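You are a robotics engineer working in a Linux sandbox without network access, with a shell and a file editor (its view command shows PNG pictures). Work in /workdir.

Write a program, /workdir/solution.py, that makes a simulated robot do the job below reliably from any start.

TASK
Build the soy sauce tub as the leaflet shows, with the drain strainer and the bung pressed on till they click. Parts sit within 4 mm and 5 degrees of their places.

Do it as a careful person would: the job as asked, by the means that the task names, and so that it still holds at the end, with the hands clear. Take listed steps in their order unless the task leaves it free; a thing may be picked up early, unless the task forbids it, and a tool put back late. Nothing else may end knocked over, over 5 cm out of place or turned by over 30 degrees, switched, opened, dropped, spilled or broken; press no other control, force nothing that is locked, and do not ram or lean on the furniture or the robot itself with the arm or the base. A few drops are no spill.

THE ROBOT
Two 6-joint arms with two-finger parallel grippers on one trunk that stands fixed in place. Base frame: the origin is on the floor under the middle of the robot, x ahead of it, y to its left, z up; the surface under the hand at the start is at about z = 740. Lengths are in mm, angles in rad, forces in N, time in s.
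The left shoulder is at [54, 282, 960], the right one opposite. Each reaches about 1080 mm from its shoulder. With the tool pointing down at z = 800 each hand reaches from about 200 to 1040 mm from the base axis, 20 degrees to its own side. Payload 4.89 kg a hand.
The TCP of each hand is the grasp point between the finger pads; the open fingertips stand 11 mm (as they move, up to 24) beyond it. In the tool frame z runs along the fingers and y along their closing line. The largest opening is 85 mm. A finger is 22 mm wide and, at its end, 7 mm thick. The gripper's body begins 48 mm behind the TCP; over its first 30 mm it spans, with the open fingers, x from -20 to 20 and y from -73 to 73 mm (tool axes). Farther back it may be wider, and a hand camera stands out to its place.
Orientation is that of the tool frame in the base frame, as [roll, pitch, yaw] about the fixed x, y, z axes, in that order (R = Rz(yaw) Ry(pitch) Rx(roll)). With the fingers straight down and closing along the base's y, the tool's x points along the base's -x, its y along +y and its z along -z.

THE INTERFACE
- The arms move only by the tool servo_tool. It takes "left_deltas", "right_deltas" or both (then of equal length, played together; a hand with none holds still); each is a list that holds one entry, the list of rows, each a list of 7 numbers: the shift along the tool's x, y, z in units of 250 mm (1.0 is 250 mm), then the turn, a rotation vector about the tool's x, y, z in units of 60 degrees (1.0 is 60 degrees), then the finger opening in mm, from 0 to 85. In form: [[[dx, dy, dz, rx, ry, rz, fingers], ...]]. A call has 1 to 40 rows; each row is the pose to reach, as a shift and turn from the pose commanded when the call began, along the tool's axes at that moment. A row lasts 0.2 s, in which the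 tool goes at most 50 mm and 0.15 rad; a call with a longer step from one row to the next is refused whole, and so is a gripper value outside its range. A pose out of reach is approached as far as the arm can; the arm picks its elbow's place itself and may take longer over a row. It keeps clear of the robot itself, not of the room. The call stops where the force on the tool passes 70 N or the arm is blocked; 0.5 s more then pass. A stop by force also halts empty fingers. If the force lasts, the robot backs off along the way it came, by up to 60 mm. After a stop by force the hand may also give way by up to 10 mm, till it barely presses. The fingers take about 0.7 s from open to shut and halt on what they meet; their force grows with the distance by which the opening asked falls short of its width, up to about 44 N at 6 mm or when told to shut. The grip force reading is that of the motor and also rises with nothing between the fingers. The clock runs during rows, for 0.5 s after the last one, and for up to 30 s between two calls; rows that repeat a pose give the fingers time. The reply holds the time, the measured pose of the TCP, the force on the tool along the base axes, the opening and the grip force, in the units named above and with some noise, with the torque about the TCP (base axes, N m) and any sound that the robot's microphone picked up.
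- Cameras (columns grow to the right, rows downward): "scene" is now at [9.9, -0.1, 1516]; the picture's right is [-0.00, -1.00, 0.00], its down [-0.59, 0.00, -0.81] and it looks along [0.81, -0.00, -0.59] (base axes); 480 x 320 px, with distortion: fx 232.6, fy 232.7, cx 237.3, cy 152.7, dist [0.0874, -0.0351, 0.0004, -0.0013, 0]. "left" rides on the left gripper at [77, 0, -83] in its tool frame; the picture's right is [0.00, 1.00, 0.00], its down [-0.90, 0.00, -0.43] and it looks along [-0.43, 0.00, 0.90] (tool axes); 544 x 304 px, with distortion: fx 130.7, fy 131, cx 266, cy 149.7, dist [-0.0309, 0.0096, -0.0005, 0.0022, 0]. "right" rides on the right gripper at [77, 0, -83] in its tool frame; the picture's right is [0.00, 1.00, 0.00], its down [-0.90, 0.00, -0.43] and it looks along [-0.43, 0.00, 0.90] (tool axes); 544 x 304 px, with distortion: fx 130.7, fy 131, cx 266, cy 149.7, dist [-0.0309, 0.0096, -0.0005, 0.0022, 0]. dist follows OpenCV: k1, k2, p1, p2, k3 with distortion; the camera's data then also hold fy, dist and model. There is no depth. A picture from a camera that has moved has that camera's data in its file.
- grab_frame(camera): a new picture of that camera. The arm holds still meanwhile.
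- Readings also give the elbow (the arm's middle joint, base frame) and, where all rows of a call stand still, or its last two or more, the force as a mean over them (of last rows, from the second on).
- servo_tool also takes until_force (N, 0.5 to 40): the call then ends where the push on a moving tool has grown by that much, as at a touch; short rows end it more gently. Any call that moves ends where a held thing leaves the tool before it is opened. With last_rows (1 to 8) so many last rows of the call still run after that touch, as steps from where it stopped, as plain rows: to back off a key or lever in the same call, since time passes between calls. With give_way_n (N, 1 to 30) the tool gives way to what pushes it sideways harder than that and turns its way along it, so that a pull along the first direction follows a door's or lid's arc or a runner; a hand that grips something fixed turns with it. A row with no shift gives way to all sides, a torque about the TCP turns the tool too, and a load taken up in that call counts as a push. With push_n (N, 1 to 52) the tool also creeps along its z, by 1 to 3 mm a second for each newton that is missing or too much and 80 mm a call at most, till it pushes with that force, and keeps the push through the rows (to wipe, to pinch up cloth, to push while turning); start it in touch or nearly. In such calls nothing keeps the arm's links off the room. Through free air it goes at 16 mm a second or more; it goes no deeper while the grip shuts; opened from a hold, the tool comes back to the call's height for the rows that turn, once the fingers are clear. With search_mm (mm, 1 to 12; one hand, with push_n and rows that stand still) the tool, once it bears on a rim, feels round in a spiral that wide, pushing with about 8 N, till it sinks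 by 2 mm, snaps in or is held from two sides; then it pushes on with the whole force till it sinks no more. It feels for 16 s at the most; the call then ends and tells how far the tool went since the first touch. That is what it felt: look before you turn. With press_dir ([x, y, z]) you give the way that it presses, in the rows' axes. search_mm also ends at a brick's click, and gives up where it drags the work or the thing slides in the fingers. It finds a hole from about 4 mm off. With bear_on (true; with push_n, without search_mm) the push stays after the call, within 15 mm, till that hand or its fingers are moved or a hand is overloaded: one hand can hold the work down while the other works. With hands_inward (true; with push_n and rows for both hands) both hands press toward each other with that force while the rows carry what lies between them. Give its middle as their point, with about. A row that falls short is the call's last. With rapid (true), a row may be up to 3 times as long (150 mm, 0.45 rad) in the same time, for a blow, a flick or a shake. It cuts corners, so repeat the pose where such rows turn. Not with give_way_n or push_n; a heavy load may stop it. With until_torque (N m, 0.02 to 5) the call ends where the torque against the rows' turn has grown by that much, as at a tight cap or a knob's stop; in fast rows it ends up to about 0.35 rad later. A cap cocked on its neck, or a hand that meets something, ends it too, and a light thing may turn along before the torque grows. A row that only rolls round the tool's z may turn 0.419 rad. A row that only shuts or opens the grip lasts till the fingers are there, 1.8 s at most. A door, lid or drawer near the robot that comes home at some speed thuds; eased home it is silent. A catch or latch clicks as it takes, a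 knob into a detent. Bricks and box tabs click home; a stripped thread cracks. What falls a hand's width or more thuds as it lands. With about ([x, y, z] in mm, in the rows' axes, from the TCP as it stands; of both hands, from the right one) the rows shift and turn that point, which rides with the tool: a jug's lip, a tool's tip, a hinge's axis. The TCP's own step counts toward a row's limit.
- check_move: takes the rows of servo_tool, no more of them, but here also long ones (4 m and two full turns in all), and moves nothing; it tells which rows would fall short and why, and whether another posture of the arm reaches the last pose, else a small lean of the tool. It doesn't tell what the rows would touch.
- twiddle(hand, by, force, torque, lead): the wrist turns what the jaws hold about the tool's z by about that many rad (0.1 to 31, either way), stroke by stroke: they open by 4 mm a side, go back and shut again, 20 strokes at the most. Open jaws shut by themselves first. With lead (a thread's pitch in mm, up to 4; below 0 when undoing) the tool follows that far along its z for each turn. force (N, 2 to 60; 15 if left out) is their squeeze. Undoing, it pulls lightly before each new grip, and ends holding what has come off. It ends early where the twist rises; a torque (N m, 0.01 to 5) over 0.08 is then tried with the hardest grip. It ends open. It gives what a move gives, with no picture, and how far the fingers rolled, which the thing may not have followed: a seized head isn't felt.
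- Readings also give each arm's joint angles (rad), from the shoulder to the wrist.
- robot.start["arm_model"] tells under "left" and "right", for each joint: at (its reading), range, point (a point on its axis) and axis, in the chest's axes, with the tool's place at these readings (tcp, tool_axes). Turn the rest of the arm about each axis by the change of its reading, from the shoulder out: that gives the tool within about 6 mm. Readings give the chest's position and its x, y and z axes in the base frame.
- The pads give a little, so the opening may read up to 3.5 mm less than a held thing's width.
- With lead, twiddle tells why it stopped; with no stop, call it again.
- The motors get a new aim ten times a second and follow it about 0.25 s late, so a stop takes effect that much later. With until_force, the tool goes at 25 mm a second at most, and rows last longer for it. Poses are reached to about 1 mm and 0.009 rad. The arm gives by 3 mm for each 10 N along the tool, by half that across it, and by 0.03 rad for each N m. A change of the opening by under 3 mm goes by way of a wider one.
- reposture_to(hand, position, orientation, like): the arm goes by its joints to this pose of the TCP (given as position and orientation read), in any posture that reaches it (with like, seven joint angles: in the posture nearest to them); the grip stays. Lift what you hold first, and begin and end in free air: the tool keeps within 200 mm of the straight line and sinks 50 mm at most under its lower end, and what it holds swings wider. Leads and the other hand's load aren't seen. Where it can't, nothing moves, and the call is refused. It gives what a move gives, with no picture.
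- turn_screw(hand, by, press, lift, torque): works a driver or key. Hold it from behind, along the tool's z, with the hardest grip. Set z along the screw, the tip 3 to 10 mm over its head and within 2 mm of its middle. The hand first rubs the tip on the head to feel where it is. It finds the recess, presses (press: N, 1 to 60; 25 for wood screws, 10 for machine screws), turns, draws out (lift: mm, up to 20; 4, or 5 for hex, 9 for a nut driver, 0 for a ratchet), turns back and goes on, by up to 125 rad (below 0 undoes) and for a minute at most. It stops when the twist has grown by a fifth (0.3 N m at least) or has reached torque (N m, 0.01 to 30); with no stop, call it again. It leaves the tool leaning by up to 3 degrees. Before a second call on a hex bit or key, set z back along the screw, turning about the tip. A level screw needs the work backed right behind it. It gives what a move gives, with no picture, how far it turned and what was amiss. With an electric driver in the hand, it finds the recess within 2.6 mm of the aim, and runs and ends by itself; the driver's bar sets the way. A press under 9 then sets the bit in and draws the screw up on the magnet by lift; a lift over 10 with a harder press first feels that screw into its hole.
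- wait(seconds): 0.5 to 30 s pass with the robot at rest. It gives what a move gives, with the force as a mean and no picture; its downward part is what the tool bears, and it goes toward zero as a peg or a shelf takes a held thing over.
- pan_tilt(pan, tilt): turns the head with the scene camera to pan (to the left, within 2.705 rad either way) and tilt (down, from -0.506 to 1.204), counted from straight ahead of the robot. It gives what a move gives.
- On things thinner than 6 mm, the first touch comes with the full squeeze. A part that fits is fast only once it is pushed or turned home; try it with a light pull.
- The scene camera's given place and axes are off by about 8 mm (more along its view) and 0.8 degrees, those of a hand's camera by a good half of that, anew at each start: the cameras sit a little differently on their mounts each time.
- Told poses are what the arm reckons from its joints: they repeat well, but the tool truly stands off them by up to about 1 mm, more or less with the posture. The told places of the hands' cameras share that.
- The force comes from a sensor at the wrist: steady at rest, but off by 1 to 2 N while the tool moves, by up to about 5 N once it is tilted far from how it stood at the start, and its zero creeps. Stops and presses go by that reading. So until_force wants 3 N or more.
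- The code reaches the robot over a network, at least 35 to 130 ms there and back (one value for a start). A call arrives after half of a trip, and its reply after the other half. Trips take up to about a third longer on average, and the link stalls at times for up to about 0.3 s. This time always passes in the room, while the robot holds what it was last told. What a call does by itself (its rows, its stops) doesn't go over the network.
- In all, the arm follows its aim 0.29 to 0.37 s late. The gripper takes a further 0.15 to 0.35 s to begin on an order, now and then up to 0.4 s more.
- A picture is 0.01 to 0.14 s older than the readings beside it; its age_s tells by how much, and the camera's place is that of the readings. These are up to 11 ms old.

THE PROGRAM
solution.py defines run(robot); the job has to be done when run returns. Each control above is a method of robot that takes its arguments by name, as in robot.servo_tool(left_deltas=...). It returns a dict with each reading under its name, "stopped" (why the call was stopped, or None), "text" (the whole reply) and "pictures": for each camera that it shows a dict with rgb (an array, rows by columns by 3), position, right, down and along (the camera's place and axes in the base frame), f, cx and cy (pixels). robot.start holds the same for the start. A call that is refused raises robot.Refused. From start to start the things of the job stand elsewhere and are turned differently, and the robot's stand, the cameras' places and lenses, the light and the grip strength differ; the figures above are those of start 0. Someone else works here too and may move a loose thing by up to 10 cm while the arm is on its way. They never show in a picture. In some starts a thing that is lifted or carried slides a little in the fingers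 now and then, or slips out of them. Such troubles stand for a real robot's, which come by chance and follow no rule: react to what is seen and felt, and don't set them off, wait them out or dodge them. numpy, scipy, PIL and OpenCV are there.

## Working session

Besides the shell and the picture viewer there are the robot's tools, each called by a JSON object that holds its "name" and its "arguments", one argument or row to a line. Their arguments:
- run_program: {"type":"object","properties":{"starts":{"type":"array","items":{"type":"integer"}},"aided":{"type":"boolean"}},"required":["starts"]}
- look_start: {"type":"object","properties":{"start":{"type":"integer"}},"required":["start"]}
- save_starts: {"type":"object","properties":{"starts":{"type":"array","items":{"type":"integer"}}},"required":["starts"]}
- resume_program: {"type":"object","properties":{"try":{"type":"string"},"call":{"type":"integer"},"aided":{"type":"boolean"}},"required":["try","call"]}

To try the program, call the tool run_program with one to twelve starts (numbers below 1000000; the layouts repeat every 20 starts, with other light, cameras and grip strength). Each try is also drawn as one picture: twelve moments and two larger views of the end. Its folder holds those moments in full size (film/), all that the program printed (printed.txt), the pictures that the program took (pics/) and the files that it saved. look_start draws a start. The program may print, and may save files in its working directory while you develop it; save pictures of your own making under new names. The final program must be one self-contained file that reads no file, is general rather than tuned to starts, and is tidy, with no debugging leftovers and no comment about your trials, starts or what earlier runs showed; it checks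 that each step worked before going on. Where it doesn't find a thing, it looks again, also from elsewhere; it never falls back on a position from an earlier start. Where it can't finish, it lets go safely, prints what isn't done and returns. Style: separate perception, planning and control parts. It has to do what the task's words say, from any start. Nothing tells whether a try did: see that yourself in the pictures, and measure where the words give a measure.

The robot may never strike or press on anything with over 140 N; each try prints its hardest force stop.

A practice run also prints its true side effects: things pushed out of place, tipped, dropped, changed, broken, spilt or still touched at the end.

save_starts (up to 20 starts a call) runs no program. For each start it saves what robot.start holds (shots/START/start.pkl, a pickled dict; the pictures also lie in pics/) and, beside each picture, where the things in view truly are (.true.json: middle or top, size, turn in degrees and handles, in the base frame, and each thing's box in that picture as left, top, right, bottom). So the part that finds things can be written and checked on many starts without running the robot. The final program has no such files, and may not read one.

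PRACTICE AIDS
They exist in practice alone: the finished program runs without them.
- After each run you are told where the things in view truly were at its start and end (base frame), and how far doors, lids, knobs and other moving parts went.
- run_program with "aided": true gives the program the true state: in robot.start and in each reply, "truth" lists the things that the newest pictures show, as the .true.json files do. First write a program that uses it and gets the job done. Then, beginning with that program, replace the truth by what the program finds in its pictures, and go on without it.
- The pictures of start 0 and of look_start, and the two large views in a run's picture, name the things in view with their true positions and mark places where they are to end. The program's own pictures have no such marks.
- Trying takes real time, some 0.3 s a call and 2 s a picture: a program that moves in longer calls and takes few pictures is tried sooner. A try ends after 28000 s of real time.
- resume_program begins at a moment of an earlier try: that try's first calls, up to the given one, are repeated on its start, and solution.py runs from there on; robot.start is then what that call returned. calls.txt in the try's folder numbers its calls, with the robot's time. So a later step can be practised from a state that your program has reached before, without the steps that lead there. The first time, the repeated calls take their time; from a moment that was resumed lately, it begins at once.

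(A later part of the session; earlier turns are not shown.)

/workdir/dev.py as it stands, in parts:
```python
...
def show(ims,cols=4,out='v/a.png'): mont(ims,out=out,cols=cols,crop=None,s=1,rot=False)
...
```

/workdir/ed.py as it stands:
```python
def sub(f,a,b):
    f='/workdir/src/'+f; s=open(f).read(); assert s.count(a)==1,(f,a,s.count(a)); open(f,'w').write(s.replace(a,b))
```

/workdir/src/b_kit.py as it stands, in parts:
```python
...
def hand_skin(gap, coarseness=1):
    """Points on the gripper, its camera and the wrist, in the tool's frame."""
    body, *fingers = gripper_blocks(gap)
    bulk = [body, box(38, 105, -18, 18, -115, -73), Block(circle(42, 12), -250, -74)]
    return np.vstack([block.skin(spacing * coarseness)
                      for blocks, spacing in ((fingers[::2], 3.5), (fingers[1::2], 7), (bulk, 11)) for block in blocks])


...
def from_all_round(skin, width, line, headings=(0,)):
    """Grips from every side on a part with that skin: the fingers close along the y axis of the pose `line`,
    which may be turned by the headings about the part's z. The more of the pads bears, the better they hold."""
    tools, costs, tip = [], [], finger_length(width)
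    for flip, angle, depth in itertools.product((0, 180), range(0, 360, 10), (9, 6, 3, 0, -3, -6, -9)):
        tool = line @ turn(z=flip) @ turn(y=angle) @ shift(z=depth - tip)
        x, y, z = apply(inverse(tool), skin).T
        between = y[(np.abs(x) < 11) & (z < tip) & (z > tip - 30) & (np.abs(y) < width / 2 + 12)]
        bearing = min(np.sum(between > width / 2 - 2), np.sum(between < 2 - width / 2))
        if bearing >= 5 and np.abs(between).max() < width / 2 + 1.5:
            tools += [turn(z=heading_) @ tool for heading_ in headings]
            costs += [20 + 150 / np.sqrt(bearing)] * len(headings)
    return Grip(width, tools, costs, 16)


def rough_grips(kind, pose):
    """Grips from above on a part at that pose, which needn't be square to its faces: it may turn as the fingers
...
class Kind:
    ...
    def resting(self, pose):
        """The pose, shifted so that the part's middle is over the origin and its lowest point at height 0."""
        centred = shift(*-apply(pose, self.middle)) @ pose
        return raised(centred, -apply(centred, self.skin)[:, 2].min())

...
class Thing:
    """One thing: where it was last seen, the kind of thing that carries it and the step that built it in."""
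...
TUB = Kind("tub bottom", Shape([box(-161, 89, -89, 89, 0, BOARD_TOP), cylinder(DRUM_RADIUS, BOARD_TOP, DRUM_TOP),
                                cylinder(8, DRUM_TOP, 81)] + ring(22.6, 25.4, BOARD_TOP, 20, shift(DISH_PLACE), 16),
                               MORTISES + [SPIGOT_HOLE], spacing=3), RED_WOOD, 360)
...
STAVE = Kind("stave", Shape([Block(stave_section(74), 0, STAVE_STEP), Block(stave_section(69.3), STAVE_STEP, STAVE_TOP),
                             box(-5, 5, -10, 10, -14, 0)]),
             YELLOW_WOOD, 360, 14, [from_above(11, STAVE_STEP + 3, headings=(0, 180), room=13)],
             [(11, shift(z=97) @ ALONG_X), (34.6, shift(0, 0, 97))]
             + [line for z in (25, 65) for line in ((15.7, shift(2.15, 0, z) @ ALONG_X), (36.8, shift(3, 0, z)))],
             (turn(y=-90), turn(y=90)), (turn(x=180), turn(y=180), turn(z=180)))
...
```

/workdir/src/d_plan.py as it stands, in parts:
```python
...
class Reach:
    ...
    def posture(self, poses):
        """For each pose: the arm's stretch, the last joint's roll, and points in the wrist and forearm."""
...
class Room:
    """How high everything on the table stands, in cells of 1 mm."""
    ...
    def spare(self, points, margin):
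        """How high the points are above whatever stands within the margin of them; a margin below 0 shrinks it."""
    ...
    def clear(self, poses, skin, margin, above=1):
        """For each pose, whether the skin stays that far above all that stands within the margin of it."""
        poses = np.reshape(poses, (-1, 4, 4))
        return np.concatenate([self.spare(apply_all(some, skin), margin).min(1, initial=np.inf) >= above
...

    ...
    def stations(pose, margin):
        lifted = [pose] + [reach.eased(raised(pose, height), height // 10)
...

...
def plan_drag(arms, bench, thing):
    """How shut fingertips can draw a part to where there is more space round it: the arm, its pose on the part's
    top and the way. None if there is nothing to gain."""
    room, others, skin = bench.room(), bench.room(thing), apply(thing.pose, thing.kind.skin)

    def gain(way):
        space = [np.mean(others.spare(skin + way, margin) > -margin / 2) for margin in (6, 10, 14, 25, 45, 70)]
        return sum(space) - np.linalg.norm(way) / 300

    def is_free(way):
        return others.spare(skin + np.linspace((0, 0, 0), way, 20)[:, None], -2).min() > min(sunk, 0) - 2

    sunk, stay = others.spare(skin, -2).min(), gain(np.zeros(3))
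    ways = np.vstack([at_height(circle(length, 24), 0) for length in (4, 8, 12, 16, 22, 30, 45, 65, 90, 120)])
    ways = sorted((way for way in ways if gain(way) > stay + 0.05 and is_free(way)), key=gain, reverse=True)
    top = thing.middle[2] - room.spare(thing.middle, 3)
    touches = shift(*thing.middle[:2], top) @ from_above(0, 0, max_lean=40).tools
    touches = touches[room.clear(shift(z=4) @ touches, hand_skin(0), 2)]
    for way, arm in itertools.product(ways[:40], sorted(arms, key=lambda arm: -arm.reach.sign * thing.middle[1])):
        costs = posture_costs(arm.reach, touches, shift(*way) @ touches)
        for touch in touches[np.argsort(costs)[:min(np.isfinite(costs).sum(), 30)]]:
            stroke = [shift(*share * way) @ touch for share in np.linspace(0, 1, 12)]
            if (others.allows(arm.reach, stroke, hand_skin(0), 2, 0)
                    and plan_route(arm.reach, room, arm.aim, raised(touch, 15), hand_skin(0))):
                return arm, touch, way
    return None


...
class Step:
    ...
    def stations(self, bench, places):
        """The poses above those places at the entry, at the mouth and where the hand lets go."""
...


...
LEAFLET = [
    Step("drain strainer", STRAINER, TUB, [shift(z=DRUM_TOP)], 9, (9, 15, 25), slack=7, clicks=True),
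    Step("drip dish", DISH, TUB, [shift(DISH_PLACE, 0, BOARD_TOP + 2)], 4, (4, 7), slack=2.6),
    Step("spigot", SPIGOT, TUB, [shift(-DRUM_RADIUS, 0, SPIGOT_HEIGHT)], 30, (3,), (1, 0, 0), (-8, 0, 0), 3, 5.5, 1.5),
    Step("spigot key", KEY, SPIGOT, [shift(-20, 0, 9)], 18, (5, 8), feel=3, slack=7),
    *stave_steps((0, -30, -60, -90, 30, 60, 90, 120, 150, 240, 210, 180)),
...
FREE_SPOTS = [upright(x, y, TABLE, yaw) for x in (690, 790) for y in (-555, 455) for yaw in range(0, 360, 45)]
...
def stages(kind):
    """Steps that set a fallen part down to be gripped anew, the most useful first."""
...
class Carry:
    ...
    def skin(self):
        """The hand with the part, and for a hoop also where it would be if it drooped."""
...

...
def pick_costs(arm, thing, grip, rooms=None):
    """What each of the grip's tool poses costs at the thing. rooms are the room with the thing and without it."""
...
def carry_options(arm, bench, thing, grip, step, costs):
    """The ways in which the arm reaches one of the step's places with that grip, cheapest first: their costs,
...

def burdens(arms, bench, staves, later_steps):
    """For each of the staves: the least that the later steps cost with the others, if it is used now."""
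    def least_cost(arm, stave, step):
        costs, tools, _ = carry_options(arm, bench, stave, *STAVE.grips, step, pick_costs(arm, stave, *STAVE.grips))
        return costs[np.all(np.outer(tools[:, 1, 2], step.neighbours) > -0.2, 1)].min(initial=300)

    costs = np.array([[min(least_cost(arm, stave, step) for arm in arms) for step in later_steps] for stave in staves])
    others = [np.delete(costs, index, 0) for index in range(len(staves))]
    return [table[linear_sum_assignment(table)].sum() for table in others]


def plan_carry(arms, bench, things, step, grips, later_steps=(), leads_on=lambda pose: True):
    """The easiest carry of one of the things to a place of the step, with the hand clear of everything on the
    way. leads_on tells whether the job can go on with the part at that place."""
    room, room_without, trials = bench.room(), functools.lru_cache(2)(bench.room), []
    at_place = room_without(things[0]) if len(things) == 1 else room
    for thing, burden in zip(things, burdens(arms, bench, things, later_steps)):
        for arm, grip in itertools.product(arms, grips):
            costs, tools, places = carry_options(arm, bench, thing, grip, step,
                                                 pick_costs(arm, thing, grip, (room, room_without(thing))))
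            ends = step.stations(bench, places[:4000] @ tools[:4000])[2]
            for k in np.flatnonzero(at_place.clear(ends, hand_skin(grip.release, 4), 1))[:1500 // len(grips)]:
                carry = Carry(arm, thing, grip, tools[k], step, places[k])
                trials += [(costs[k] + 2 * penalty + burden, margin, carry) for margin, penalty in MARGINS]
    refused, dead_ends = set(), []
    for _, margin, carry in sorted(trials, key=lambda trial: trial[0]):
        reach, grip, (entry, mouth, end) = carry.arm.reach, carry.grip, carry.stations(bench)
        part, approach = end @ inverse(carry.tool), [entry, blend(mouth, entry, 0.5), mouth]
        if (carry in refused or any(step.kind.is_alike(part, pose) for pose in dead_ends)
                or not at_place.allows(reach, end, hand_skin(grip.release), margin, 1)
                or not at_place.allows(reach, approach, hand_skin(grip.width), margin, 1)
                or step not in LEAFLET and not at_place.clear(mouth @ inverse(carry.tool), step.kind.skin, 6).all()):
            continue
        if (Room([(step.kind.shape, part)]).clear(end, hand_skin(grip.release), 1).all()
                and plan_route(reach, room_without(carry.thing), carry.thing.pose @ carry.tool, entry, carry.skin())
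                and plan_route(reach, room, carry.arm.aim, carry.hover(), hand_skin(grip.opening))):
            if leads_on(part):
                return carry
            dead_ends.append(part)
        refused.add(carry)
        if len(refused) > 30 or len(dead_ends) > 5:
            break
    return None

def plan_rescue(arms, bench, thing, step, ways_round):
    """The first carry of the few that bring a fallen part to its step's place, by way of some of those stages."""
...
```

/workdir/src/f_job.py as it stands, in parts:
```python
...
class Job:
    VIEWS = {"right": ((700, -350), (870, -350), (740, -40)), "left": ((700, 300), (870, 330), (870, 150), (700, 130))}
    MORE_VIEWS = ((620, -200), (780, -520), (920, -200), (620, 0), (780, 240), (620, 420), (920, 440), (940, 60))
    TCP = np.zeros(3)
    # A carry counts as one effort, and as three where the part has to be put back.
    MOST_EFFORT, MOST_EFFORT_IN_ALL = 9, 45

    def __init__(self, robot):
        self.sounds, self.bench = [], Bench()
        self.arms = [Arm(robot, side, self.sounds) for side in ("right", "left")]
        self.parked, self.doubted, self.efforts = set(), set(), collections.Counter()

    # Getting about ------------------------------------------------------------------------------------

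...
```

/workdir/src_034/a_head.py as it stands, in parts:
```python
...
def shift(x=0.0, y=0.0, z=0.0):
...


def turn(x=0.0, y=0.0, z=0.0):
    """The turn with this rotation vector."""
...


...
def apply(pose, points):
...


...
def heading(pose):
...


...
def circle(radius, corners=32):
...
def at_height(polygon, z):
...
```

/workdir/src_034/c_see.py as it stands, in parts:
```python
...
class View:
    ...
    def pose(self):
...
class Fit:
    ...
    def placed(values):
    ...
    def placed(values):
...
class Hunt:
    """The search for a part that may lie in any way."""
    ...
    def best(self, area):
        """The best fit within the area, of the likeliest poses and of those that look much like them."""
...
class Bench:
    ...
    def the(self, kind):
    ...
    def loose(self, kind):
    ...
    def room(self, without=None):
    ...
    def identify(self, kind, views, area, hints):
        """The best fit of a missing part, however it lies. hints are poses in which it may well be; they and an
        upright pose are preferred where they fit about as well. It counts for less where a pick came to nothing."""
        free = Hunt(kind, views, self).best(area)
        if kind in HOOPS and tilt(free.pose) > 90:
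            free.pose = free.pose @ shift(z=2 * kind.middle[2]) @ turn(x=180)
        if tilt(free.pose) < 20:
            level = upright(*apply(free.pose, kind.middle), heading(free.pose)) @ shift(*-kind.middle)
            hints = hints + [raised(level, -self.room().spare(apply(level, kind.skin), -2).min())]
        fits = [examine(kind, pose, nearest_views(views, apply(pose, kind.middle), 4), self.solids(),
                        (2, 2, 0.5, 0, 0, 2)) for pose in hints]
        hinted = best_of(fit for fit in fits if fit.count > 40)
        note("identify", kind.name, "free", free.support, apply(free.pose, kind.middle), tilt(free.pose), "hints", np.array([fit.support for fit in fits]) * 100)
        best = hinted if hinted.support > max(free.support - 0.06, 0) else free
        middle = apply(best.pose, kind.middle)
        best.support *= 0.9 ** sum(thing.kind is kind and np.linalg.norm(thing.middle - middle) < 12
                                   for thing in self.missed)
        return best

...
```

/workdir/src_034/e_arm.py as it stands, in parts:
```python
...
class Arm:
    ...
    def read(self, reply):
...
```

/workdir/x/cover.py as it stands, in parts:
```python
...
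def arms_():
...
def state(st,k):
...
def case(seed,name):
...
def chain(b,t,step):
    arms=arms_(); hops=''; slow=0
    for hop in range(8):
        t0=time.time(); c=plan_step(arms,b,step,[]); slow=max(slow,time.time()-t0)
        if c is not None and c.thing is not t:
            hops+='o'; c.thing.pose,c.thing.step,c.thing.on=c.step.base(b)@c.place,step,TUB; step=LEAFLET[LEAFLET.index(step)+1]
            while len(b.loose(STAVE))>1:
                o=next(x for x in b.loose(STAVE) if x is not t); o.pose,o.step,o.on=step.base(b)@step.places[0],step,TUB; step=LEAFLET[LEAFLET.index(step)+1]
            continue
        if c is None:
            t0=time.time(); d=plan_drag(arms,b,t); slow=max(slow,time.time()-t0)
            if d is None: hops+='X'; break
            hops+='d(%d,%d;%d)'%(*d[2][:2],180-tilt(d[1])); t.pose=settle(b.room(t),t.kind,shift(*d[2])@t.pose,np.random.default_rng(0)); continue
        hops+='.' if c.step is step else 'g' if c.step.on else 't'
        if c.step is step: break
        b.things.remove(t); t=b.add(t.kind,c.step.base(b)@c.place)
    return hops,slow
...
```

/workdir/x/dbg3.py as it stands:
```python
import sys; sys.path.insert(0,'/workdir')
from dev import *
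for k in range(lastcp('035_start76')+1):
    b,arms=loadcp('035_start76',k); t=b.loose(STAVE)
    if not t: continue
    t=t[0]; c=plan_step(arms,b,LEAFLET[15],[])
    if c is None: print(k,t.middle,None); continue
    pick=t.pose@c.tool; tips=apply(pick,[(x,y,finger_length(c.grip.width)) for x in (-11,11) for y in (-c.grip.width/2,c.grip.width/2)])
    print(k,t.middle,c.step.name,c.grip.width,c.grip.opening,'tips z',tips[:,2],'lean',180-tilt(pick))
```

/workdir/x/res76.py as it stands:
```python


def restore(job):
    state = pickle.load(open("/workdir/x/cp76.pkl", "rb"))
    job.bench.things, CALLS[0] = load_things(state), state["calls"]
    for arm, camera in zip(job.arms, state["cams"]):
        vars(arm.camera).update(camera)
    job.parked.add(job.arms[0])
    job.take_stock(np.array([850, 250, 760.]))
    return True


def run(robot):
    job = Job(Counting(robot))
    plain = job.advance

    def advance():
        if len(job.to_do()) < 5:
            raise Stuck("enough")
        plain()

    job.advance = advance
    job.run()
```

```bash
cd /workdir && python - <<'E'
from ed import sub
sub('b_kit.py','''    which may be turned by the headings about the part's z. The more of the pads bears, the better they hold."""
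''','''    which may be turned by the headings about the part's z. The more of the pads bears, the better they hold;
    their rims don't count, since they slide off."""
''')
sub('b_kit.py','''        between = y[(np.abs(x) < 11) & (z < tip) & (z > tip - 30) & (np.abs(y) < width / 2 + 12)]
        bearing = min(np.sum(between > width / 2 - 2), np.sum(between < 2 - width / 2))
        if bearing >= 5 and np.abs(between).max() < width / 2 + 1.5:
''','''        between = (np.abs(x) < 11) & (z < tip) & (z > tip - 30) & (np.abs(y) < width / 2 + 12)
        held = y[between & (np.abs(x) < 9) & (z < tip - 3.5)]
        bearing = min(np.sum(held > width / 2 - 2), np.sum(held < 2 - width / 2))
        if bearing >= 4 and np.abs(y[between]).max() < width / 2 + 1.5:
''')
sub('c_see.py','''        """The best fit of a missing part, however it lies. hints are poses in which it may well be; they and an
        upright pose are preferred where they fit about as well. It counts for less where a pick came to nothing."""
        free = Hunt(kind, views, self).best(area)
''','''        """The best fit of a missing part in the area, however it lies. hints are poses in which it may well be; they
        and an upright pose are preferred where they fit about as well. It counts for less where a pick failed."""
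        free = Hunt(kind, views, self).best(area)
        hints = [pose for pose in hints for x, y, _ in [apply(pose, kind.middle)]
                 if area[0] < x < area[1] and area[2] < y < area[3]]
''')
E
sed -i "s/        b.things.remove(t); t=b.add(t.kind,c.step.base(b)@c.place)/        p=c.step.base(b)@c.place; b.things.remove(t); t=b.add(t.kind,p if c.step.on else settle(b.room(),t.kind,p,np.random.default_rng(0)))/" x/cover.py
python x/dbg3.py; export OMP_NUM_THREADS=1 OPENBLAS_NUM_THREADS=1; (timeout 560 python x/cover.py 0 50 stave > v/c1.txt 2>&1 &  timeout 560 python x/cover.py 0 8 "drain strainer" "drip dish" spigot "spigot key" bung lid "broad hoop" "narrow hoop" > v/c2.txt 2>&1; wait); cat v/c1.txt v/c2.txt | sed -E 's/tilt /t/; s/\([0-9]+,-?[0-9]+,[0-9]+\) //; s/ (er|sh|ot|ey|ng|id|op) / /' | paste - - - - -
```

```text
0 [851.1  257.14 759.23] None
1 [861.54 256.8  757.78] the table 40 44 tips z [756.65 756.65 756.65 756.65] lean 0.0
2 [851.06 254.42 758.14] None
3 [862.53 254.42 757.75] the table 40 44 tips z [756.48 756.48 756.48 756.48] lean 0.0
4 [856.17 252.64 758.14] the table 32 36 tips z [751.18 751.18 751.18 751.18] lean 1.2074182791366184e-06
5 [844.38 252.54 758.36] None
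6 [843.99 253.65 758.92] None
7 [872.51 264.29 757.45] None
8 [859.08 271.95 757.98] the table 40 44 tips z [757.18 757.18 757.18 757.18] lean 8.537736562175269e-07
9 [790.48 455.82 747.8 ] a groove 36.8 53 tips z [742.76 741.7  761.99 760.92] lean 60.96311214928538
stave 0 11 t90 tg. 3s	stave 1  6 t95 od(5,21;25)d(-5,5;15)X 3s	stave 2 11 t78 g. 1s	stave 3 10 t103 tg. 1s	stave 4  9 t79 t. 2s
stave 5  9 t89 g. 1s	stave 6  6 t88 go. 1s	stave 7 12 t89 g. 1s	stave 8  9 t93 g. 1s	stave 9  6 t89 od(-22,-38;0)g. 5s
stave 10 10 t107 tgo. 1s	stave 11  2 t7 . 0s	stave 12  8 t94 g. 1s	stave 13 11 t134 tg. 1s	stave 14  2 t90 od(0,-65;4)tttg. 4s
stave 15 12 t89 d(-120,0;4)d(-65,0;4)g. 4s	stave 16  7 t89 tgo. 2s	stave 17  9 t96 g. 1s	stave 18 11 t85 tg. 1s	stave 19  8 t82 g. 1s
stave 20 11 t89 g. 1s	stave 21  4 t89 otX 3s	stave 22 10 t94 g. 1s	stave 23  1 t89 tog. 8s	stave 24  5 t77 go. 1s
stave 25  7 t89 go. 1s	stave 26 11 t84 g. 1s	stave 27  1 t48 tog. 13s	stave 28  8 t89 tg. 2s	stave 29 12 t90 g. 1s
stave 30  2 t89 tog. 9s	stave 31  7 t90 go. 1s	stave 32 11 t79 g. 1s	stave 33 11 t90 g. 1s	stave 34  1 t89 otg. 4s
stave 35  2 t90 tg. 3s	stave 36  5 t89 go. 1s	stave 37  2 t90 tog. 9s	stave 38  3 t82 toX 4s	stave 39 12 t90 g. 1s
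stave 40  7 t74 g. 1s	stave 41  8 t90 od(0,120;4)tg. 3s	stave 42  2 t89 og. 4s	stave 43  7 t99 tgo. 1s	stave 44  9 t84 tg. 1s
stave 45 12 t100 tg. 1s	stave 46  7 t92 go. 1s	stave 47  2 t90 tog. 3s	stave 48  2 t89 otg. 5s	stave 49  1 t80 t. 1s
drain  0 t124 t. 2s	drain  1 t180 t. 3s	drain  2 t90 t. 1s	drain  3 t89 . 0s	drain  4 t0 . 0s
drain  5 t0 . 0s	drain  6 t122 t. 2s	drain  7 t179 t. 1s	drip d 0 t0 . 0s	drip d 1 t9 . 1s
drip d 2 t180 tX 3s	drip d 3 t180 d(-22,-38;0)tX 10s	drip d 4 t0 . 0s	drip d 5 t0 . 0s	drip d 6 t0 . 0s
drip d 7 t0 . 0s	spigot 0 t145 ttt. 2s	spigot 1 t180 ttt. 2s	spigot 2 t89 tt. 1s	spigot 3 t89 tt. 1s
spigot 4 t0 . 0s	spigot 5 t73 ttt. 2s	spigot 6 t180 tt. 1s	spigot 7 t180 tt. 1s	spigot 0 t57 . 0s
spigot 1 t68 t. 2s	spigot 2 t89 t. 3s	spigot 3 t120 t. 0s	spigot 4 t89 t. 3s	spigot 5 t82 t. 2s
spigot 6 t57 . 0s	spigot 7 t87 t. 2s	bung 0 t180 t. 2s	bung 1 t180 t. 1s	bung 2 t90 . 0s
bung 3 t89 . 0s	bung 4 t179 t. 4s	bung 5 t180 t. 2s	bung 6 t180 t. 2s	bung 7 t180 t. 2s
lid 0 t29 . 1s	lid 1 t21 . 0s	lid 2 t0 . 0s	lid 3 t0 . 0s	lid 4 t8 . 0s
lid 5 t0 . 0s	lid 6 t11 . 0s	lid 7 t4 . 0s	broad  0 t0 . 0s	broad  1 t0 . 0s
broad  2 t73 . 0s	broad  3 t68 . 0s	broad  4 t26 . 1s	broad  5 t34 . 0s	broad  6 t0 . 0s
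broad  7 t52 . 0s	narrow 0 t0 . 0s	narrow 1 t0 . 0s	narrow 2 t1 . 0s	narrow 3 t1 . 0s
narrow 4 t41 . 1s	narrow 5 t37 . 0s	narrow 6 t0 . 0s	narrow 7 t42 . 0s	
```

```bash
cd /workdir && cat > x/dbg2.py <<'E'
import sys; sys.argv=['x']; exec(open('/workdir/x/cover.py').read())
for seed in (21,38):
    b,t,step=case(seed,'stave'); print(chain(b,t,step)); t=b.loose(STAVE)[0]; arms=arms_()
    print(t.middle,t.pose[:3,:3].round(2).tolist(),[s.name for s in LEAFLET if not any(x.step is s for x in b.things)][:1])
    for arm in arms: print([(g.width,int(np.isfinite(pick_costs(arm,t,g,(b.room(),b.room(t)))).sum())) for g in STAVE.all_grips])
E
python x/dbg2.py
```

```text
('otX', 4.020318984985352)
[789.2 454.3 756.6] [[0.95, -0.26, -0.16], [-0.15, 0.04, -0.99], [0.26, 0.96, -0.0]] ['stave 12']
[(11, 0), (11, 0), (34.6, 0), (15.7, 0), (36.8, 0), (15.7, 0), (36.8, 0)]
[(11, 0), (11, 61), (34.6, 0), (15.7, 118), (36.8, 0), (15.7, 108), (36.8, 0)]
('toX', 4.263077259063721)
[791.9 451.9 756.1] [[0.54, 0.56, 0.63], [-0.44, -0.45, 0.78], [0.72, -0.7, -0.0]] ['stave 12']
[(11, 0), (11, 0), (34.6, 0), (15.7, 0), (36.8, 0), (15.7, 0), (36.8, 0)]
[(11, 0), (11, 2), (34.6, 0), (15.7, 2), (36.8, 0), (15.7, 2), (36.8, 0)]
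```

```bash
cd /workdir && cat > x/dbg2.py <<'E'
import sys; sys.argv=['x']; exec(open('/workdir/x/cover.py').read())
arms=arms_()
for spot in FREE_SPOTS[8:16]+FREE_SPOTS[24:]:
  out=[]
  for roll in (75,-75):
    b=state(5,15); t=b.loose(STAVE)[0]; t.pose=spot@STAVE.resting(turn(y=-90)@turn(z=roll*105/75)); t.on=None
    out.append(chain(b,t,LEAFLET[15])[0])
  print(spot[:2,3],round(heading(spot)),out,flush=True)
b,t,step=case(21,'stave'); chain(b,t,step); t=b.loose(STAVE)[0]
for g in STAVE.all_grips:
    pc=pick_costs(arms[1],t,g,(b.room(),b.room(t)))
    for st in [LEAFLET[15]]+stages(STAVE):
        c,tools,places=carry_options(arms[1],b,t,g,st,pc)
        if len(c): print(g.width,st.name,len(c),c[0].round(),int(b.room(t).clear(st.stations(b,places[:4000]@tools[:4000])[2],hand_skin(g.release,4),1).sum()))
E
python x/dbg2.py
```

```text
[690. 455.] 0 ['g.', 'g.']
[690. 455.] 45 ['.', 'g.']
[690. 455.] 90 ['g.', 'g.']
[690. 455.] 135 ['g.', 'g.']
[690. 455.] 180 ['g.', 'g.']
[690. 455.] -135 ['g.', 'g.']
[690. 455.] -90 ['.', 'g.']
[690. 455.] -45 ['g.', 'g.']
[790. 455.] 0 ['g.', 'g.']
[790. 455.] 45 ['g.', 'g.']
[790. 455.] 90 ['g.', 'g.']
[790. 455.] 135 ['g.', 'g.']
[790. 455.] 180 ['g.', 'g.']
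[790. 455.] -135 ['g.', 'g.']
[790. 455.] -90 ['.', 'g.']
[790. 455.] -45 ['g.', 'g.']
11 a groove 1330 61.0 1295
15.7 a groove 1932 59.0 1330
15.7 a groove 1647 61.0 1548
```

```bash
cd /workdir && cat > x/dbg2.py <<'E'
import sys; sys.argv=['x']; exec(open('/workdir/x/cover.py').read())
arms=arms_()
b,t,step=case(21,'stave'); chain(b,t,step); t=b.loose(STAVE)[0]; step=LEAFLET[15]; print(b.the(TUB).pose[:3,3],heading(b.the(TUB).pose))
def leads(pose):
    r=plan_rescue(arms,b,Thing(STAVE,pose),step,[]); print('  leads',pose[:3,3],round(heading(pose)),r is not None); return r
_pr=plan_route; N=[0,0]
def plan_route(*a):
    r=_pr(*a); N[r is None]+=1; return r
print(plan_carry(arms,b,[t],stages(STAVE)[0],STAVE.all_grips,leads_on=leads),N)
E
python x/dbg2.py
```

```text
[872.  -72.3 740. ] -2.0
None [0, 0]
```

```bash
cd /workdir && cat > x/dbg2.py <<'E'
import sys; sys.argv=['x']; exec(open('/workdir/x/cover.py').read())
arms=arms_(); arm=arms[1]
b,t,step=case(21,'stave'); chain(b,t,step); t=b.loose(STAVE)[0]; st=stages(STAVE)[0]; room=b.room(t)
for g in STAVE.all_grips:
    c,tools,places=carry_options(arm,b,t,g,st,pick_costs(arm,t,g,(b.room(),room)))
    if not len(c): continue
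    en,mo,ends=st.stations(b,places@tools)
    ok=room.spare(arm.reach.posture(ends)[2],55).min(1)>=68; lean=np.degrees(np.arccos(-ends[:,2,2]))
    print(g.width,len(c),ok.sum(),np.flatnonzero(ok)[:5],lean[:5],lean.min(), room.clear(ends,hand_skin(g.release),1).sum(), room.clear(mo@np.linalg.inv(tools),STAVE.skin,6).sum())
    print([round(np.degrees(np.arccos(-(t.pose@x)[2,2]))) for x in tools[:5]])
E
python x/dbg2.py
```

```text
11 1330 1244 [0 1 2 3 4] [70. 70. 70. 70. 70.] 50.00000000000001 1287 1330
[25, 25, 25, 25, 25]
15.7 1932 1676 [0 1 2 3 4] [40. 40. 40. 40. 40.] 29.999999999999993 1319 1932
[52, 52, 52, 52, 52]
15.7 1647 1477 [0 1 2 3 4] [50. 50. 50. 50. 50.] 40.00000000000001 1432 1647
[42, 42, 42, 42, 42]
```

```bash
cd /workdir && export OMP_NUM_THREADS=1 OPENBLAS_NUM_THREADS=1; (python sim.py 0 1 2 3 4 5 6 7 8 9 > v/s1.txt 2>&1 & python sim.py 10 11 12 13 14 15 16 17 18 19 > v/s2.txt 2>&1; wait); cat v/s1.txt v/s2.txt | sed -E 's/cpu [0-9]+ slowest [0-9.]+//' > v/before.txt; python - <<'E'
from ed import sub
sub('d_plan.py','''def burdens(''','''def frees_part(step, grip, tools):
    """For each of the grip's tool poses, whether the opened hand can rise straight off the part at the step's place."""
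    aloft = shift(*(700, 0, 1300) - step.places[0][:3, 3]) @ step.places[0]
    return Room([(step.kind.shape, aloft)]).clear(aloft @ tools, hand_skin(grip.release), 1)


def burdens(''')
sub('d_plan.py','''            costs, tools, places = carry_options(arm, bench, thing, grip, step,
                                                 pick_costs(arm, thing, grip, (room, room_without(thing))))
''','''            costs = pick_costs(arm, thing, grip, (room, room_without(thing)))
            usable = np.flatnonzero(np.isfinite(costs))
            costs[usable[~alone.clear(aloft @ grip.tools[usable], hand_skin(grip.release), 1)]] = np.inf
            costs, tools, places = carry_options(arm, bench, thing, grip, step, costs)
''')
sub('d_plan.py','''def frees_part(step, grip, tools):
    """For each of the grip's tool poses, whether the opened hand can rise straight off the part at the step's place."""
    aloft = shift(*(700, 0, 1300) - step.places[0][:3, 3]) @ step.places[0]
    return Room([(step.kind.shape, aloft)]).clear(aloft @ tools, hand_skin(grip.release), 1)


''','')
sub('d_plan.py','''    at_place = room_without(things[0]) if len(things) == 1 else room
''','''    at_place = room_without(things[0]) if len(things) == 1 else room
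    # The opened hand has to rise straight off the part; that is tried on the part alone, aloft and turned as placed.
    aloft = shift(*(700, 0, 1300) - step.places[0][:3, 3]) @ step.places[0]
    alone = Room([(step.kind.shape, aloft)])
''')
sub('d_plan.py','''        if (Room([(step.kind.shape, part)]).clear(end, hand_skin(grip.release), 1).all()
                and plan_route(reach, room_without(carry.thing), carry.thing.pose @ carry.tool, entry, carry.skin())
''','''        if (plan_route(reach, room_without(carry.thing), carry.thing.pose @ carry.tool, entry, carry.skin())
''')
E
(python sim.py 0 1 2 3 4 5 6 7 8 9 > v/s1.txt 2>&1 & python sim.py 10 11 12 13 14 15 16 17 18 19 > v/s2.txt 2>&1; wait); cat v/s1.txt v/s2.txt | sed -E 's/cpu [0-9]+ slowest [0-9.]+//' > v/after.txt; rm -f log.txt; grep -c "is built" v/after.txt; diff v/before.txt v/after.txt | cut -c1-250 | head -20
```

```text
20
```

```bash
cd /workdir && export OMP_NUM_THREADS=1 OPENBLAS_NUM_THREADS=1; (timeout 570 python x/cover.py 0 "1,21,38,*range(50,110)" stave > v/c1.txt 2>&1 &  timeout 570 python x/cover.py 8 16 "drain strainer" spigot "spigot key" bung lid "broad hoop" "narrow hoop" > v/c2.txt 2>&1; wait); wc -l v/c1.txt v/c2.txt; cat v/c1.txt v/c2.txt | grep "X\|d(\|ttt\|Error"
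```

```text
   8 v/c1.txt
 112 v/c2.txt
 120 total
SyntaxError: invalid syntax
bung 12 ng (931,-38,753) tilt 90 X 6s
bung 20 ng (752,-70,767) tilt 89 d(-115,-31;15). 13s
```

```bash
cd /workdir && export OMP_NUM_THREADS=1 OPENBLAS_NUM_THREADS=1; (timeout 570 python x/cover.py 0 "[1,21,38,*range(50,100)]" stave > v/c1.txt 2>&1 &  timeout 570 python x/cover.py 100 55 stave > v/c2.txt 2>&1; wait); wc -l v/c1.txt v/c2.txt; cat v/c1.txt v/c2.txt | grep "X\|d(\|ttt\|Error"
```

```text
  53 v/c1.txt
  55 v/c2.txt
 108 total
stave 1  6 (904,31,761) tilt 95 od(5,21;25)d(-5,5;15)X 4s
stave 50 10 (867,63,747) tilt 89 od(-120,0;4)tg. 4s
stave 62  6 (878,278,757) tilt 89 od(-13,7;0)tg. 4s
stave 63  6 (781,239,760) tilt 91 od(-16,-62;0)g. 6s
stave 74  3 (850,237,766) tilt 89 oX 4s
stave 84  8 (813,57,747) tilt 89 od(-120,0;0)tg. 6s
stave 91  9 (943,305,762) tilt 89 od(16,62;4)tg. 3s
stave 100 10 (853,73,762) tilt 85 od(10,5;4)tg. 5s
stave 107  2 (797,48,747) tilt 89 od(-120,0;0)tg. 5s
stave 119  6 (879,301,765) tilt 89 oX 3s
stave 145  7 (782,320,763) tilt 89 od(0,120;4)g. 5s
stave 150  7 (940,278,767) tilt 89 od(23,86;9)tg. 3s
```

```bash
cd /workdir && cat > x/dbg2.py <<'E'
import sys; sys.argv=['x']; exec(open('/workdir/x/cover.py').read())
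ims=[]
for seed,name in ((74,'stave'),(119,'stave'),(1,'stave'),(12,'bung')):
    b,t,step=case(seed,name); print(chain(b,t,step)); arms=arms_()
    print(t.middle,t.pose[:3,:3].round(2).tolist()); rooms=(b.room(),b.room(t))
    print([(g.width,g.opening,n) for g in t.kind.all_grips+rough_grips(t.kind,t.pose) for n in [int(np.isfinite(pick_costs(arms[1],t,g,rooms)).sum())] if n])
    ims.append(top(b,t.middle,R=150,s=1,name=str(seed)))
show(ims,4)
E
python x/dbg2.py
```

```text
('oX', 4.377046823501587)
[850.9 237.3 766. ] [[0.69, 0.72, -0.04], [0.03, 0.03, 1.0], [0.72, -0.69, 0.0]]
[]Traceback (most recent call last):
  File "/workdir/x/dbg2.py", line 7, in <module>
    ims.append(top(b,t.middle,R=150,s=1,name=str(seed)))
               ^^^
NameError: name 'top' is not defined
```

View /workdir/v/a.png

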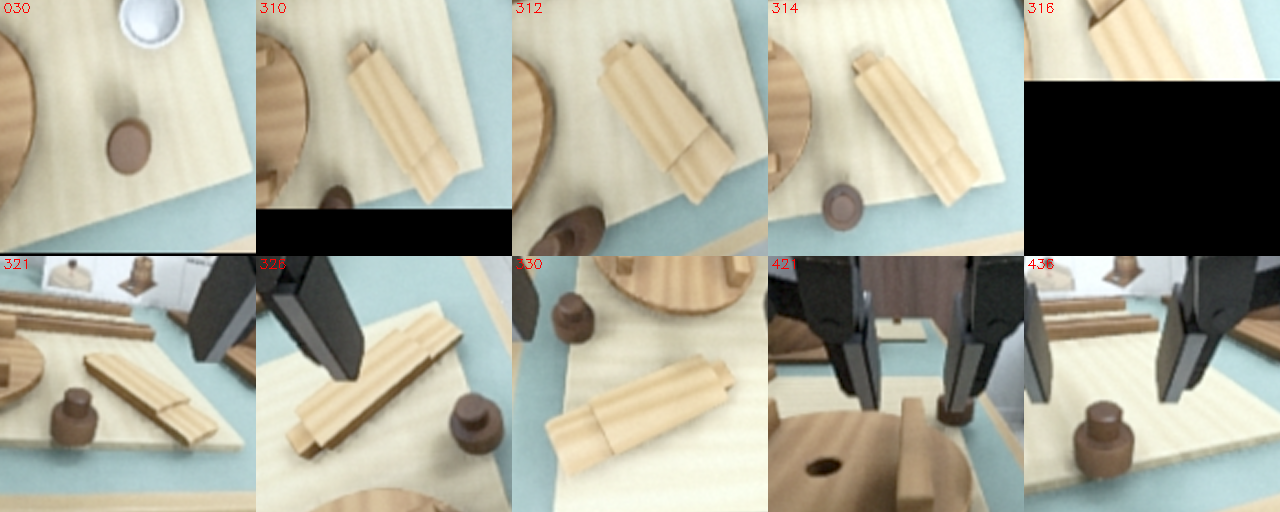

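```bash
cd /workdir && python - <<'E'
from ed import sub
sub('d_plan.py','''    """How shut fingertips can draw a part to where there is more space round it: the arm, its pose on the part's
    top and the way. None if there is nothing to gain."""
    room, others, skin = bench.room(), bench.room(thing), apply(thing.pose, thing.kind.skin)

    def gain(way):
        space = [np.mean(others.spare(skin + way, margin) > -margin / 2) for margin in (6, 10, 14, 25, 45, 70)]
        return sum(space) - np.linalg.norm(way) / 300

    def is_free(way):
        return others.spare(skin + np.linspace((0, 0, 0), way, 20)[:, None], -2).min() > min(sunk, 0) - 2

    sunk, stay = others.spare(skin, -2).min(), gain(np.zeros(3))
    ways = np.vstack([at_height(circle(length, 24), 0) for length in (4, 8, 12, 16, 22, 30, 45, 65, 90, 120)])
    ways = sorted((way for way in ways if gain(way) > stay + 0.05 and is_free(way)), key=gain, reverse=True)
''','''    """How shut fingertips can draw a part to where there is the most space round it: the arm, its pose on the
    part's top and the way. None if no hand gets there."""
    room, others, skin = bench.room(), bench.room(thing), apply(thing.pose, thing.kind.skin)

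    def merit(way):
        space = [np.mean(others.spare(skin + way, margin) > -margin / 2) for margin in (6, 10, 14, 25, 45, 70)]
        return sum(space) - np.linalg.norm(way) / 300

    def is_free(way):
        spare = others.spare(skin + np.linspace((0, 0, 0), way, 20)[:, None], -2)
        return spare.min() > min(spare[0].min(), 0) - 2

    ways = np.vstack([at_height(circle(length, 24), 0) for length in (5, 8, 12, 16, 22, 30, 45, 65, 90, 120)])
    ways = sorted(filter(is_free, ways), key=merit, reverse=True)
''')
E
export OMP_NUM_THREADS=1 OPENBLAS_NUM_THREADS=1; (timeout 570 python x/cover.py 0 "[1,74,119,9,14,15]" stave > v/c1.txt 2>&1 &  (timeout 570 python x/cover.py 0 "[12,20]" bung; python x/cover.py rail) > v/c2.txt 2>&1; wait); cat v/c1.txt v/c2.txt
```

```text
stave 1  6 (904,31,761) tilt 95 od(5,21;25)d(-5,5;15)d(-2,4;15)d(-120,0;15)d(-120,0;0)g. 7s
stave 74  3 (850,237,766) tilt 89 od(5,0;4)tg. 3s
stave 119  6 (879,301,765) tilt 89 od(-5,0;4)tg. 3s
stave 9  6 (776,199,757) tilt 89 od(-22,-38;0)g. 6s
stave 14  2 (789,261,766) tilt 90 od(0,-65;4)tg. 4s
stave 15 12 (895,73,756) tilt 89 d(-120,0;4)d(-65,0;4)g. 4s
bung 12 ng (931,-38,753) tilt 90 X 8s
bung 20 ng (752,-70,767) tilt 89 d(-115,-31;15). 16s
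850.5 -90 ('d(16,0;0)tg.', 4.886401891708374)
850.5 90 ('d(15,4;0)tg.', 4.241990804672241)
852 -90 ('d(12,0;0)tg.', 4.0993077754974365)
852 90 ('d(12,0;0)tg.', 4.239805459976196)
856 -90 ('d(8,0;0)tg.', 4.11688494682312)
856 90 ('tg.', 1.928126573562622)
860 -90 ('tg.', 1.895059585571289)
860 90 ('tg.', 1.894097089767456)
865 -90 ('tg.', 1.9880614280700684)
865 90 ('tg.', 2.031618118286133)
872 -90 ('tg.', 1.800553321838379)
872 90 ('tg.', 1.8736555576324463)
880 -90 ('d(-13,7;0)tg.', 3.886200189590454)
880 90 ('d(-16,0;0)tg.', 3.9456615447998047)
```

```bash
cd /workdir && python - <<'E'
from ed import sub
sub('f_job.py','MOST_EFFORT, MOST_EFFORT_IN_ALL = 9, 45','MOST_EFFORT, MOST_EFFORT_IN_ALL = 12, 45')
E
./build.sh x/res76.py; cat x/inject.py
```

```text
2290 solution.py


ARMED = []


def sabotage(job, arm, way, step):
    if step != 32 or not ARMED:
        return
    carry, poses = ARMED.pop(), [arm.aim]
    for goal in way:
        poses += list(arm.reach.leg(poses[-1], goal, step))
    poses = poses[1:] + poses[-1:] * 3
    k = RNG.integers(0, len(poses) - 2)
    note("INJECT row", k, "of", len(poses))
    if k > 6:
        arm.follow(poses[:k - 5]); poses, k = poses[k - 5:], 5
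    rows = arm.rows(poses[:k + 5])
    for row in rows[max(k - 1, 0):]:
        row[6] = float(carry.grip.width + 12)
    arm.read(arm.robot.servo_tool(**{arm.side + "_deltas": [rows]}))
    arm.aim, arm.opening = arm.pose, carry.grip.width + 12
    arm.gap = 0
    job.check_hold(carry)


def run(robot):
    global RNG
    RNG = np.random.default_rng(int(robot.start["left_position"][0] * 10 + robot.start["right_position"][0] * 1000))
    job = Job(Counting(robot))
    others = [0, 1, 2, 3, 16, 17, 18, 19]
    chosen = [LEAFLET[k] for k in [*RNG.choice(range(4, 16), STAVE_DROPS, replace=False), *RNG.choice(others, OTHER_DROPS, replace=False)]]
    if robot.start["time_s"] > 1 and not os.path.exists("/workdir/inject_on_resume"):
        chosen = []
    plain = job.carry_out

    def carry_out(carry):
        ARMED[:] = [carry] * (carry.step in chosen)
        if ARMED:
            chosen.remove(carry.step)
        plain(carry)

    job.carry_out = carry_out
    job.run()


STAVE_DROPS, OTHER_DROPS = 2, 3
```

{"name": "resume_program", "arguments": {
  "try": "034_start76",
  "call": 344
}}

```text
start 76: the program ran to its end; ended at 916 s after 122 calls; force stops 0; side effects: none; picture: runs/036_start76/film.png
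truly, at the start (base frame, mm): tub bottom middle [799.0, -43.0, 780.0], turned -80.0 degrees; stave middle [820.0, 355.0, 812.0], turned -90.0 degrees; stave middle [820.0, 307.0, 812.0], turned -90.0 degrees; stave middle [820.0, 259.0, 812.0], turned -90.0 degrees; stave middle [820.0, 211.0, 812.0], turned -90.0 degrees; stave middle [820.0, 163.0, 812.0], turned -90.0 degrees; stave middle [820.0, 115.0, 812.0], turned -90.0 degrees; stave middle [915.0, 355.0, 812.0], turned -90.0 degrees; stave middle [915.0, 307.0, 812.0], turned -90.0 degrees; stave middle [915.0, 259.0, 812.0], turned -90.0 degrees; stave middle [915.0, 211.0, 812.0], turned -90.0 degrees; stave middle [915.0, 163.0, 812.0], turned -90.0 degrees; stave middle [915.0, 115.0, 812.0], turned -90.0 degrees; broad hoop middle [871.0, -263.0, 763.0], turned -90.0 degrees; narrow hoop middle [701.0, -263.0, 758.0], turned -90.0 degrees; drip dish middle [738.0, 135.0, 757.0], turned -90.0 degrees
truly, at the end (base frame, mm): tub bottom middle [799.0, -43.0, 780.0], turned -80.0 degrees; stave middle [846.0, -101.0, 860.0], turned -169.0 degrees; stave middle [813.0, -98.0, 860.0], turned 161.0 degrees; stave middle [784.0, -79.0, 860.0], turned 130.0 degrees; stave middle [792.0, 14.0, 860.0], turned 40.0 degrees; stave middle [877.0, -87.0, 860.0], turned -139.0 degrees; stave middle [896.0, -59.0, 860.0], turned -109.0 degrees; stave middle [772.0, -14.0, 860.0], turned 70.0 degrees; stave middle [770.0, -48.0, 860.0], turned 100.0 degrees; stave middle [899.0, -25.0, 860.0], turned -80.0 degrees; stave middle [884.0, 6.0, 860.0], turned -49.0 degrees; stave middle [856.0, 25.0, 860.0], turned -19.0 degrees; stave middle [823.0, 28.0, 860.0], turned 10.0 degrees; broad hoop middle [871.0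, -263.0, 763.0], turned -90.0 degrees; narrow hoop middle [701.0, -263.0, 758.0], turned -90.0 degrees; drip dish middle [713.0, -59.0, 763.0], turned -79.0 degrees
The stave lay too tight for a grip and is drawn aside; looking again.
The stave is laid down for a better grip; looking again.
Stopped: enough. Not done: broad hoop, narrow hoop, lid, bung.
```

```bash
cd /workdir && cp -r src src_036; sed -i 's/^STAVE_DROPS, OTHER_DROPS = .*/STAVE_DROPS, OTHER_DROPS = 2, 2/' x/inject.py; grep -n "sabotage" src/f_job.py; ./build.sh x/inject.py
```

```text
34:        sabotage(self, arm, way, step)
2313 solution.py
```

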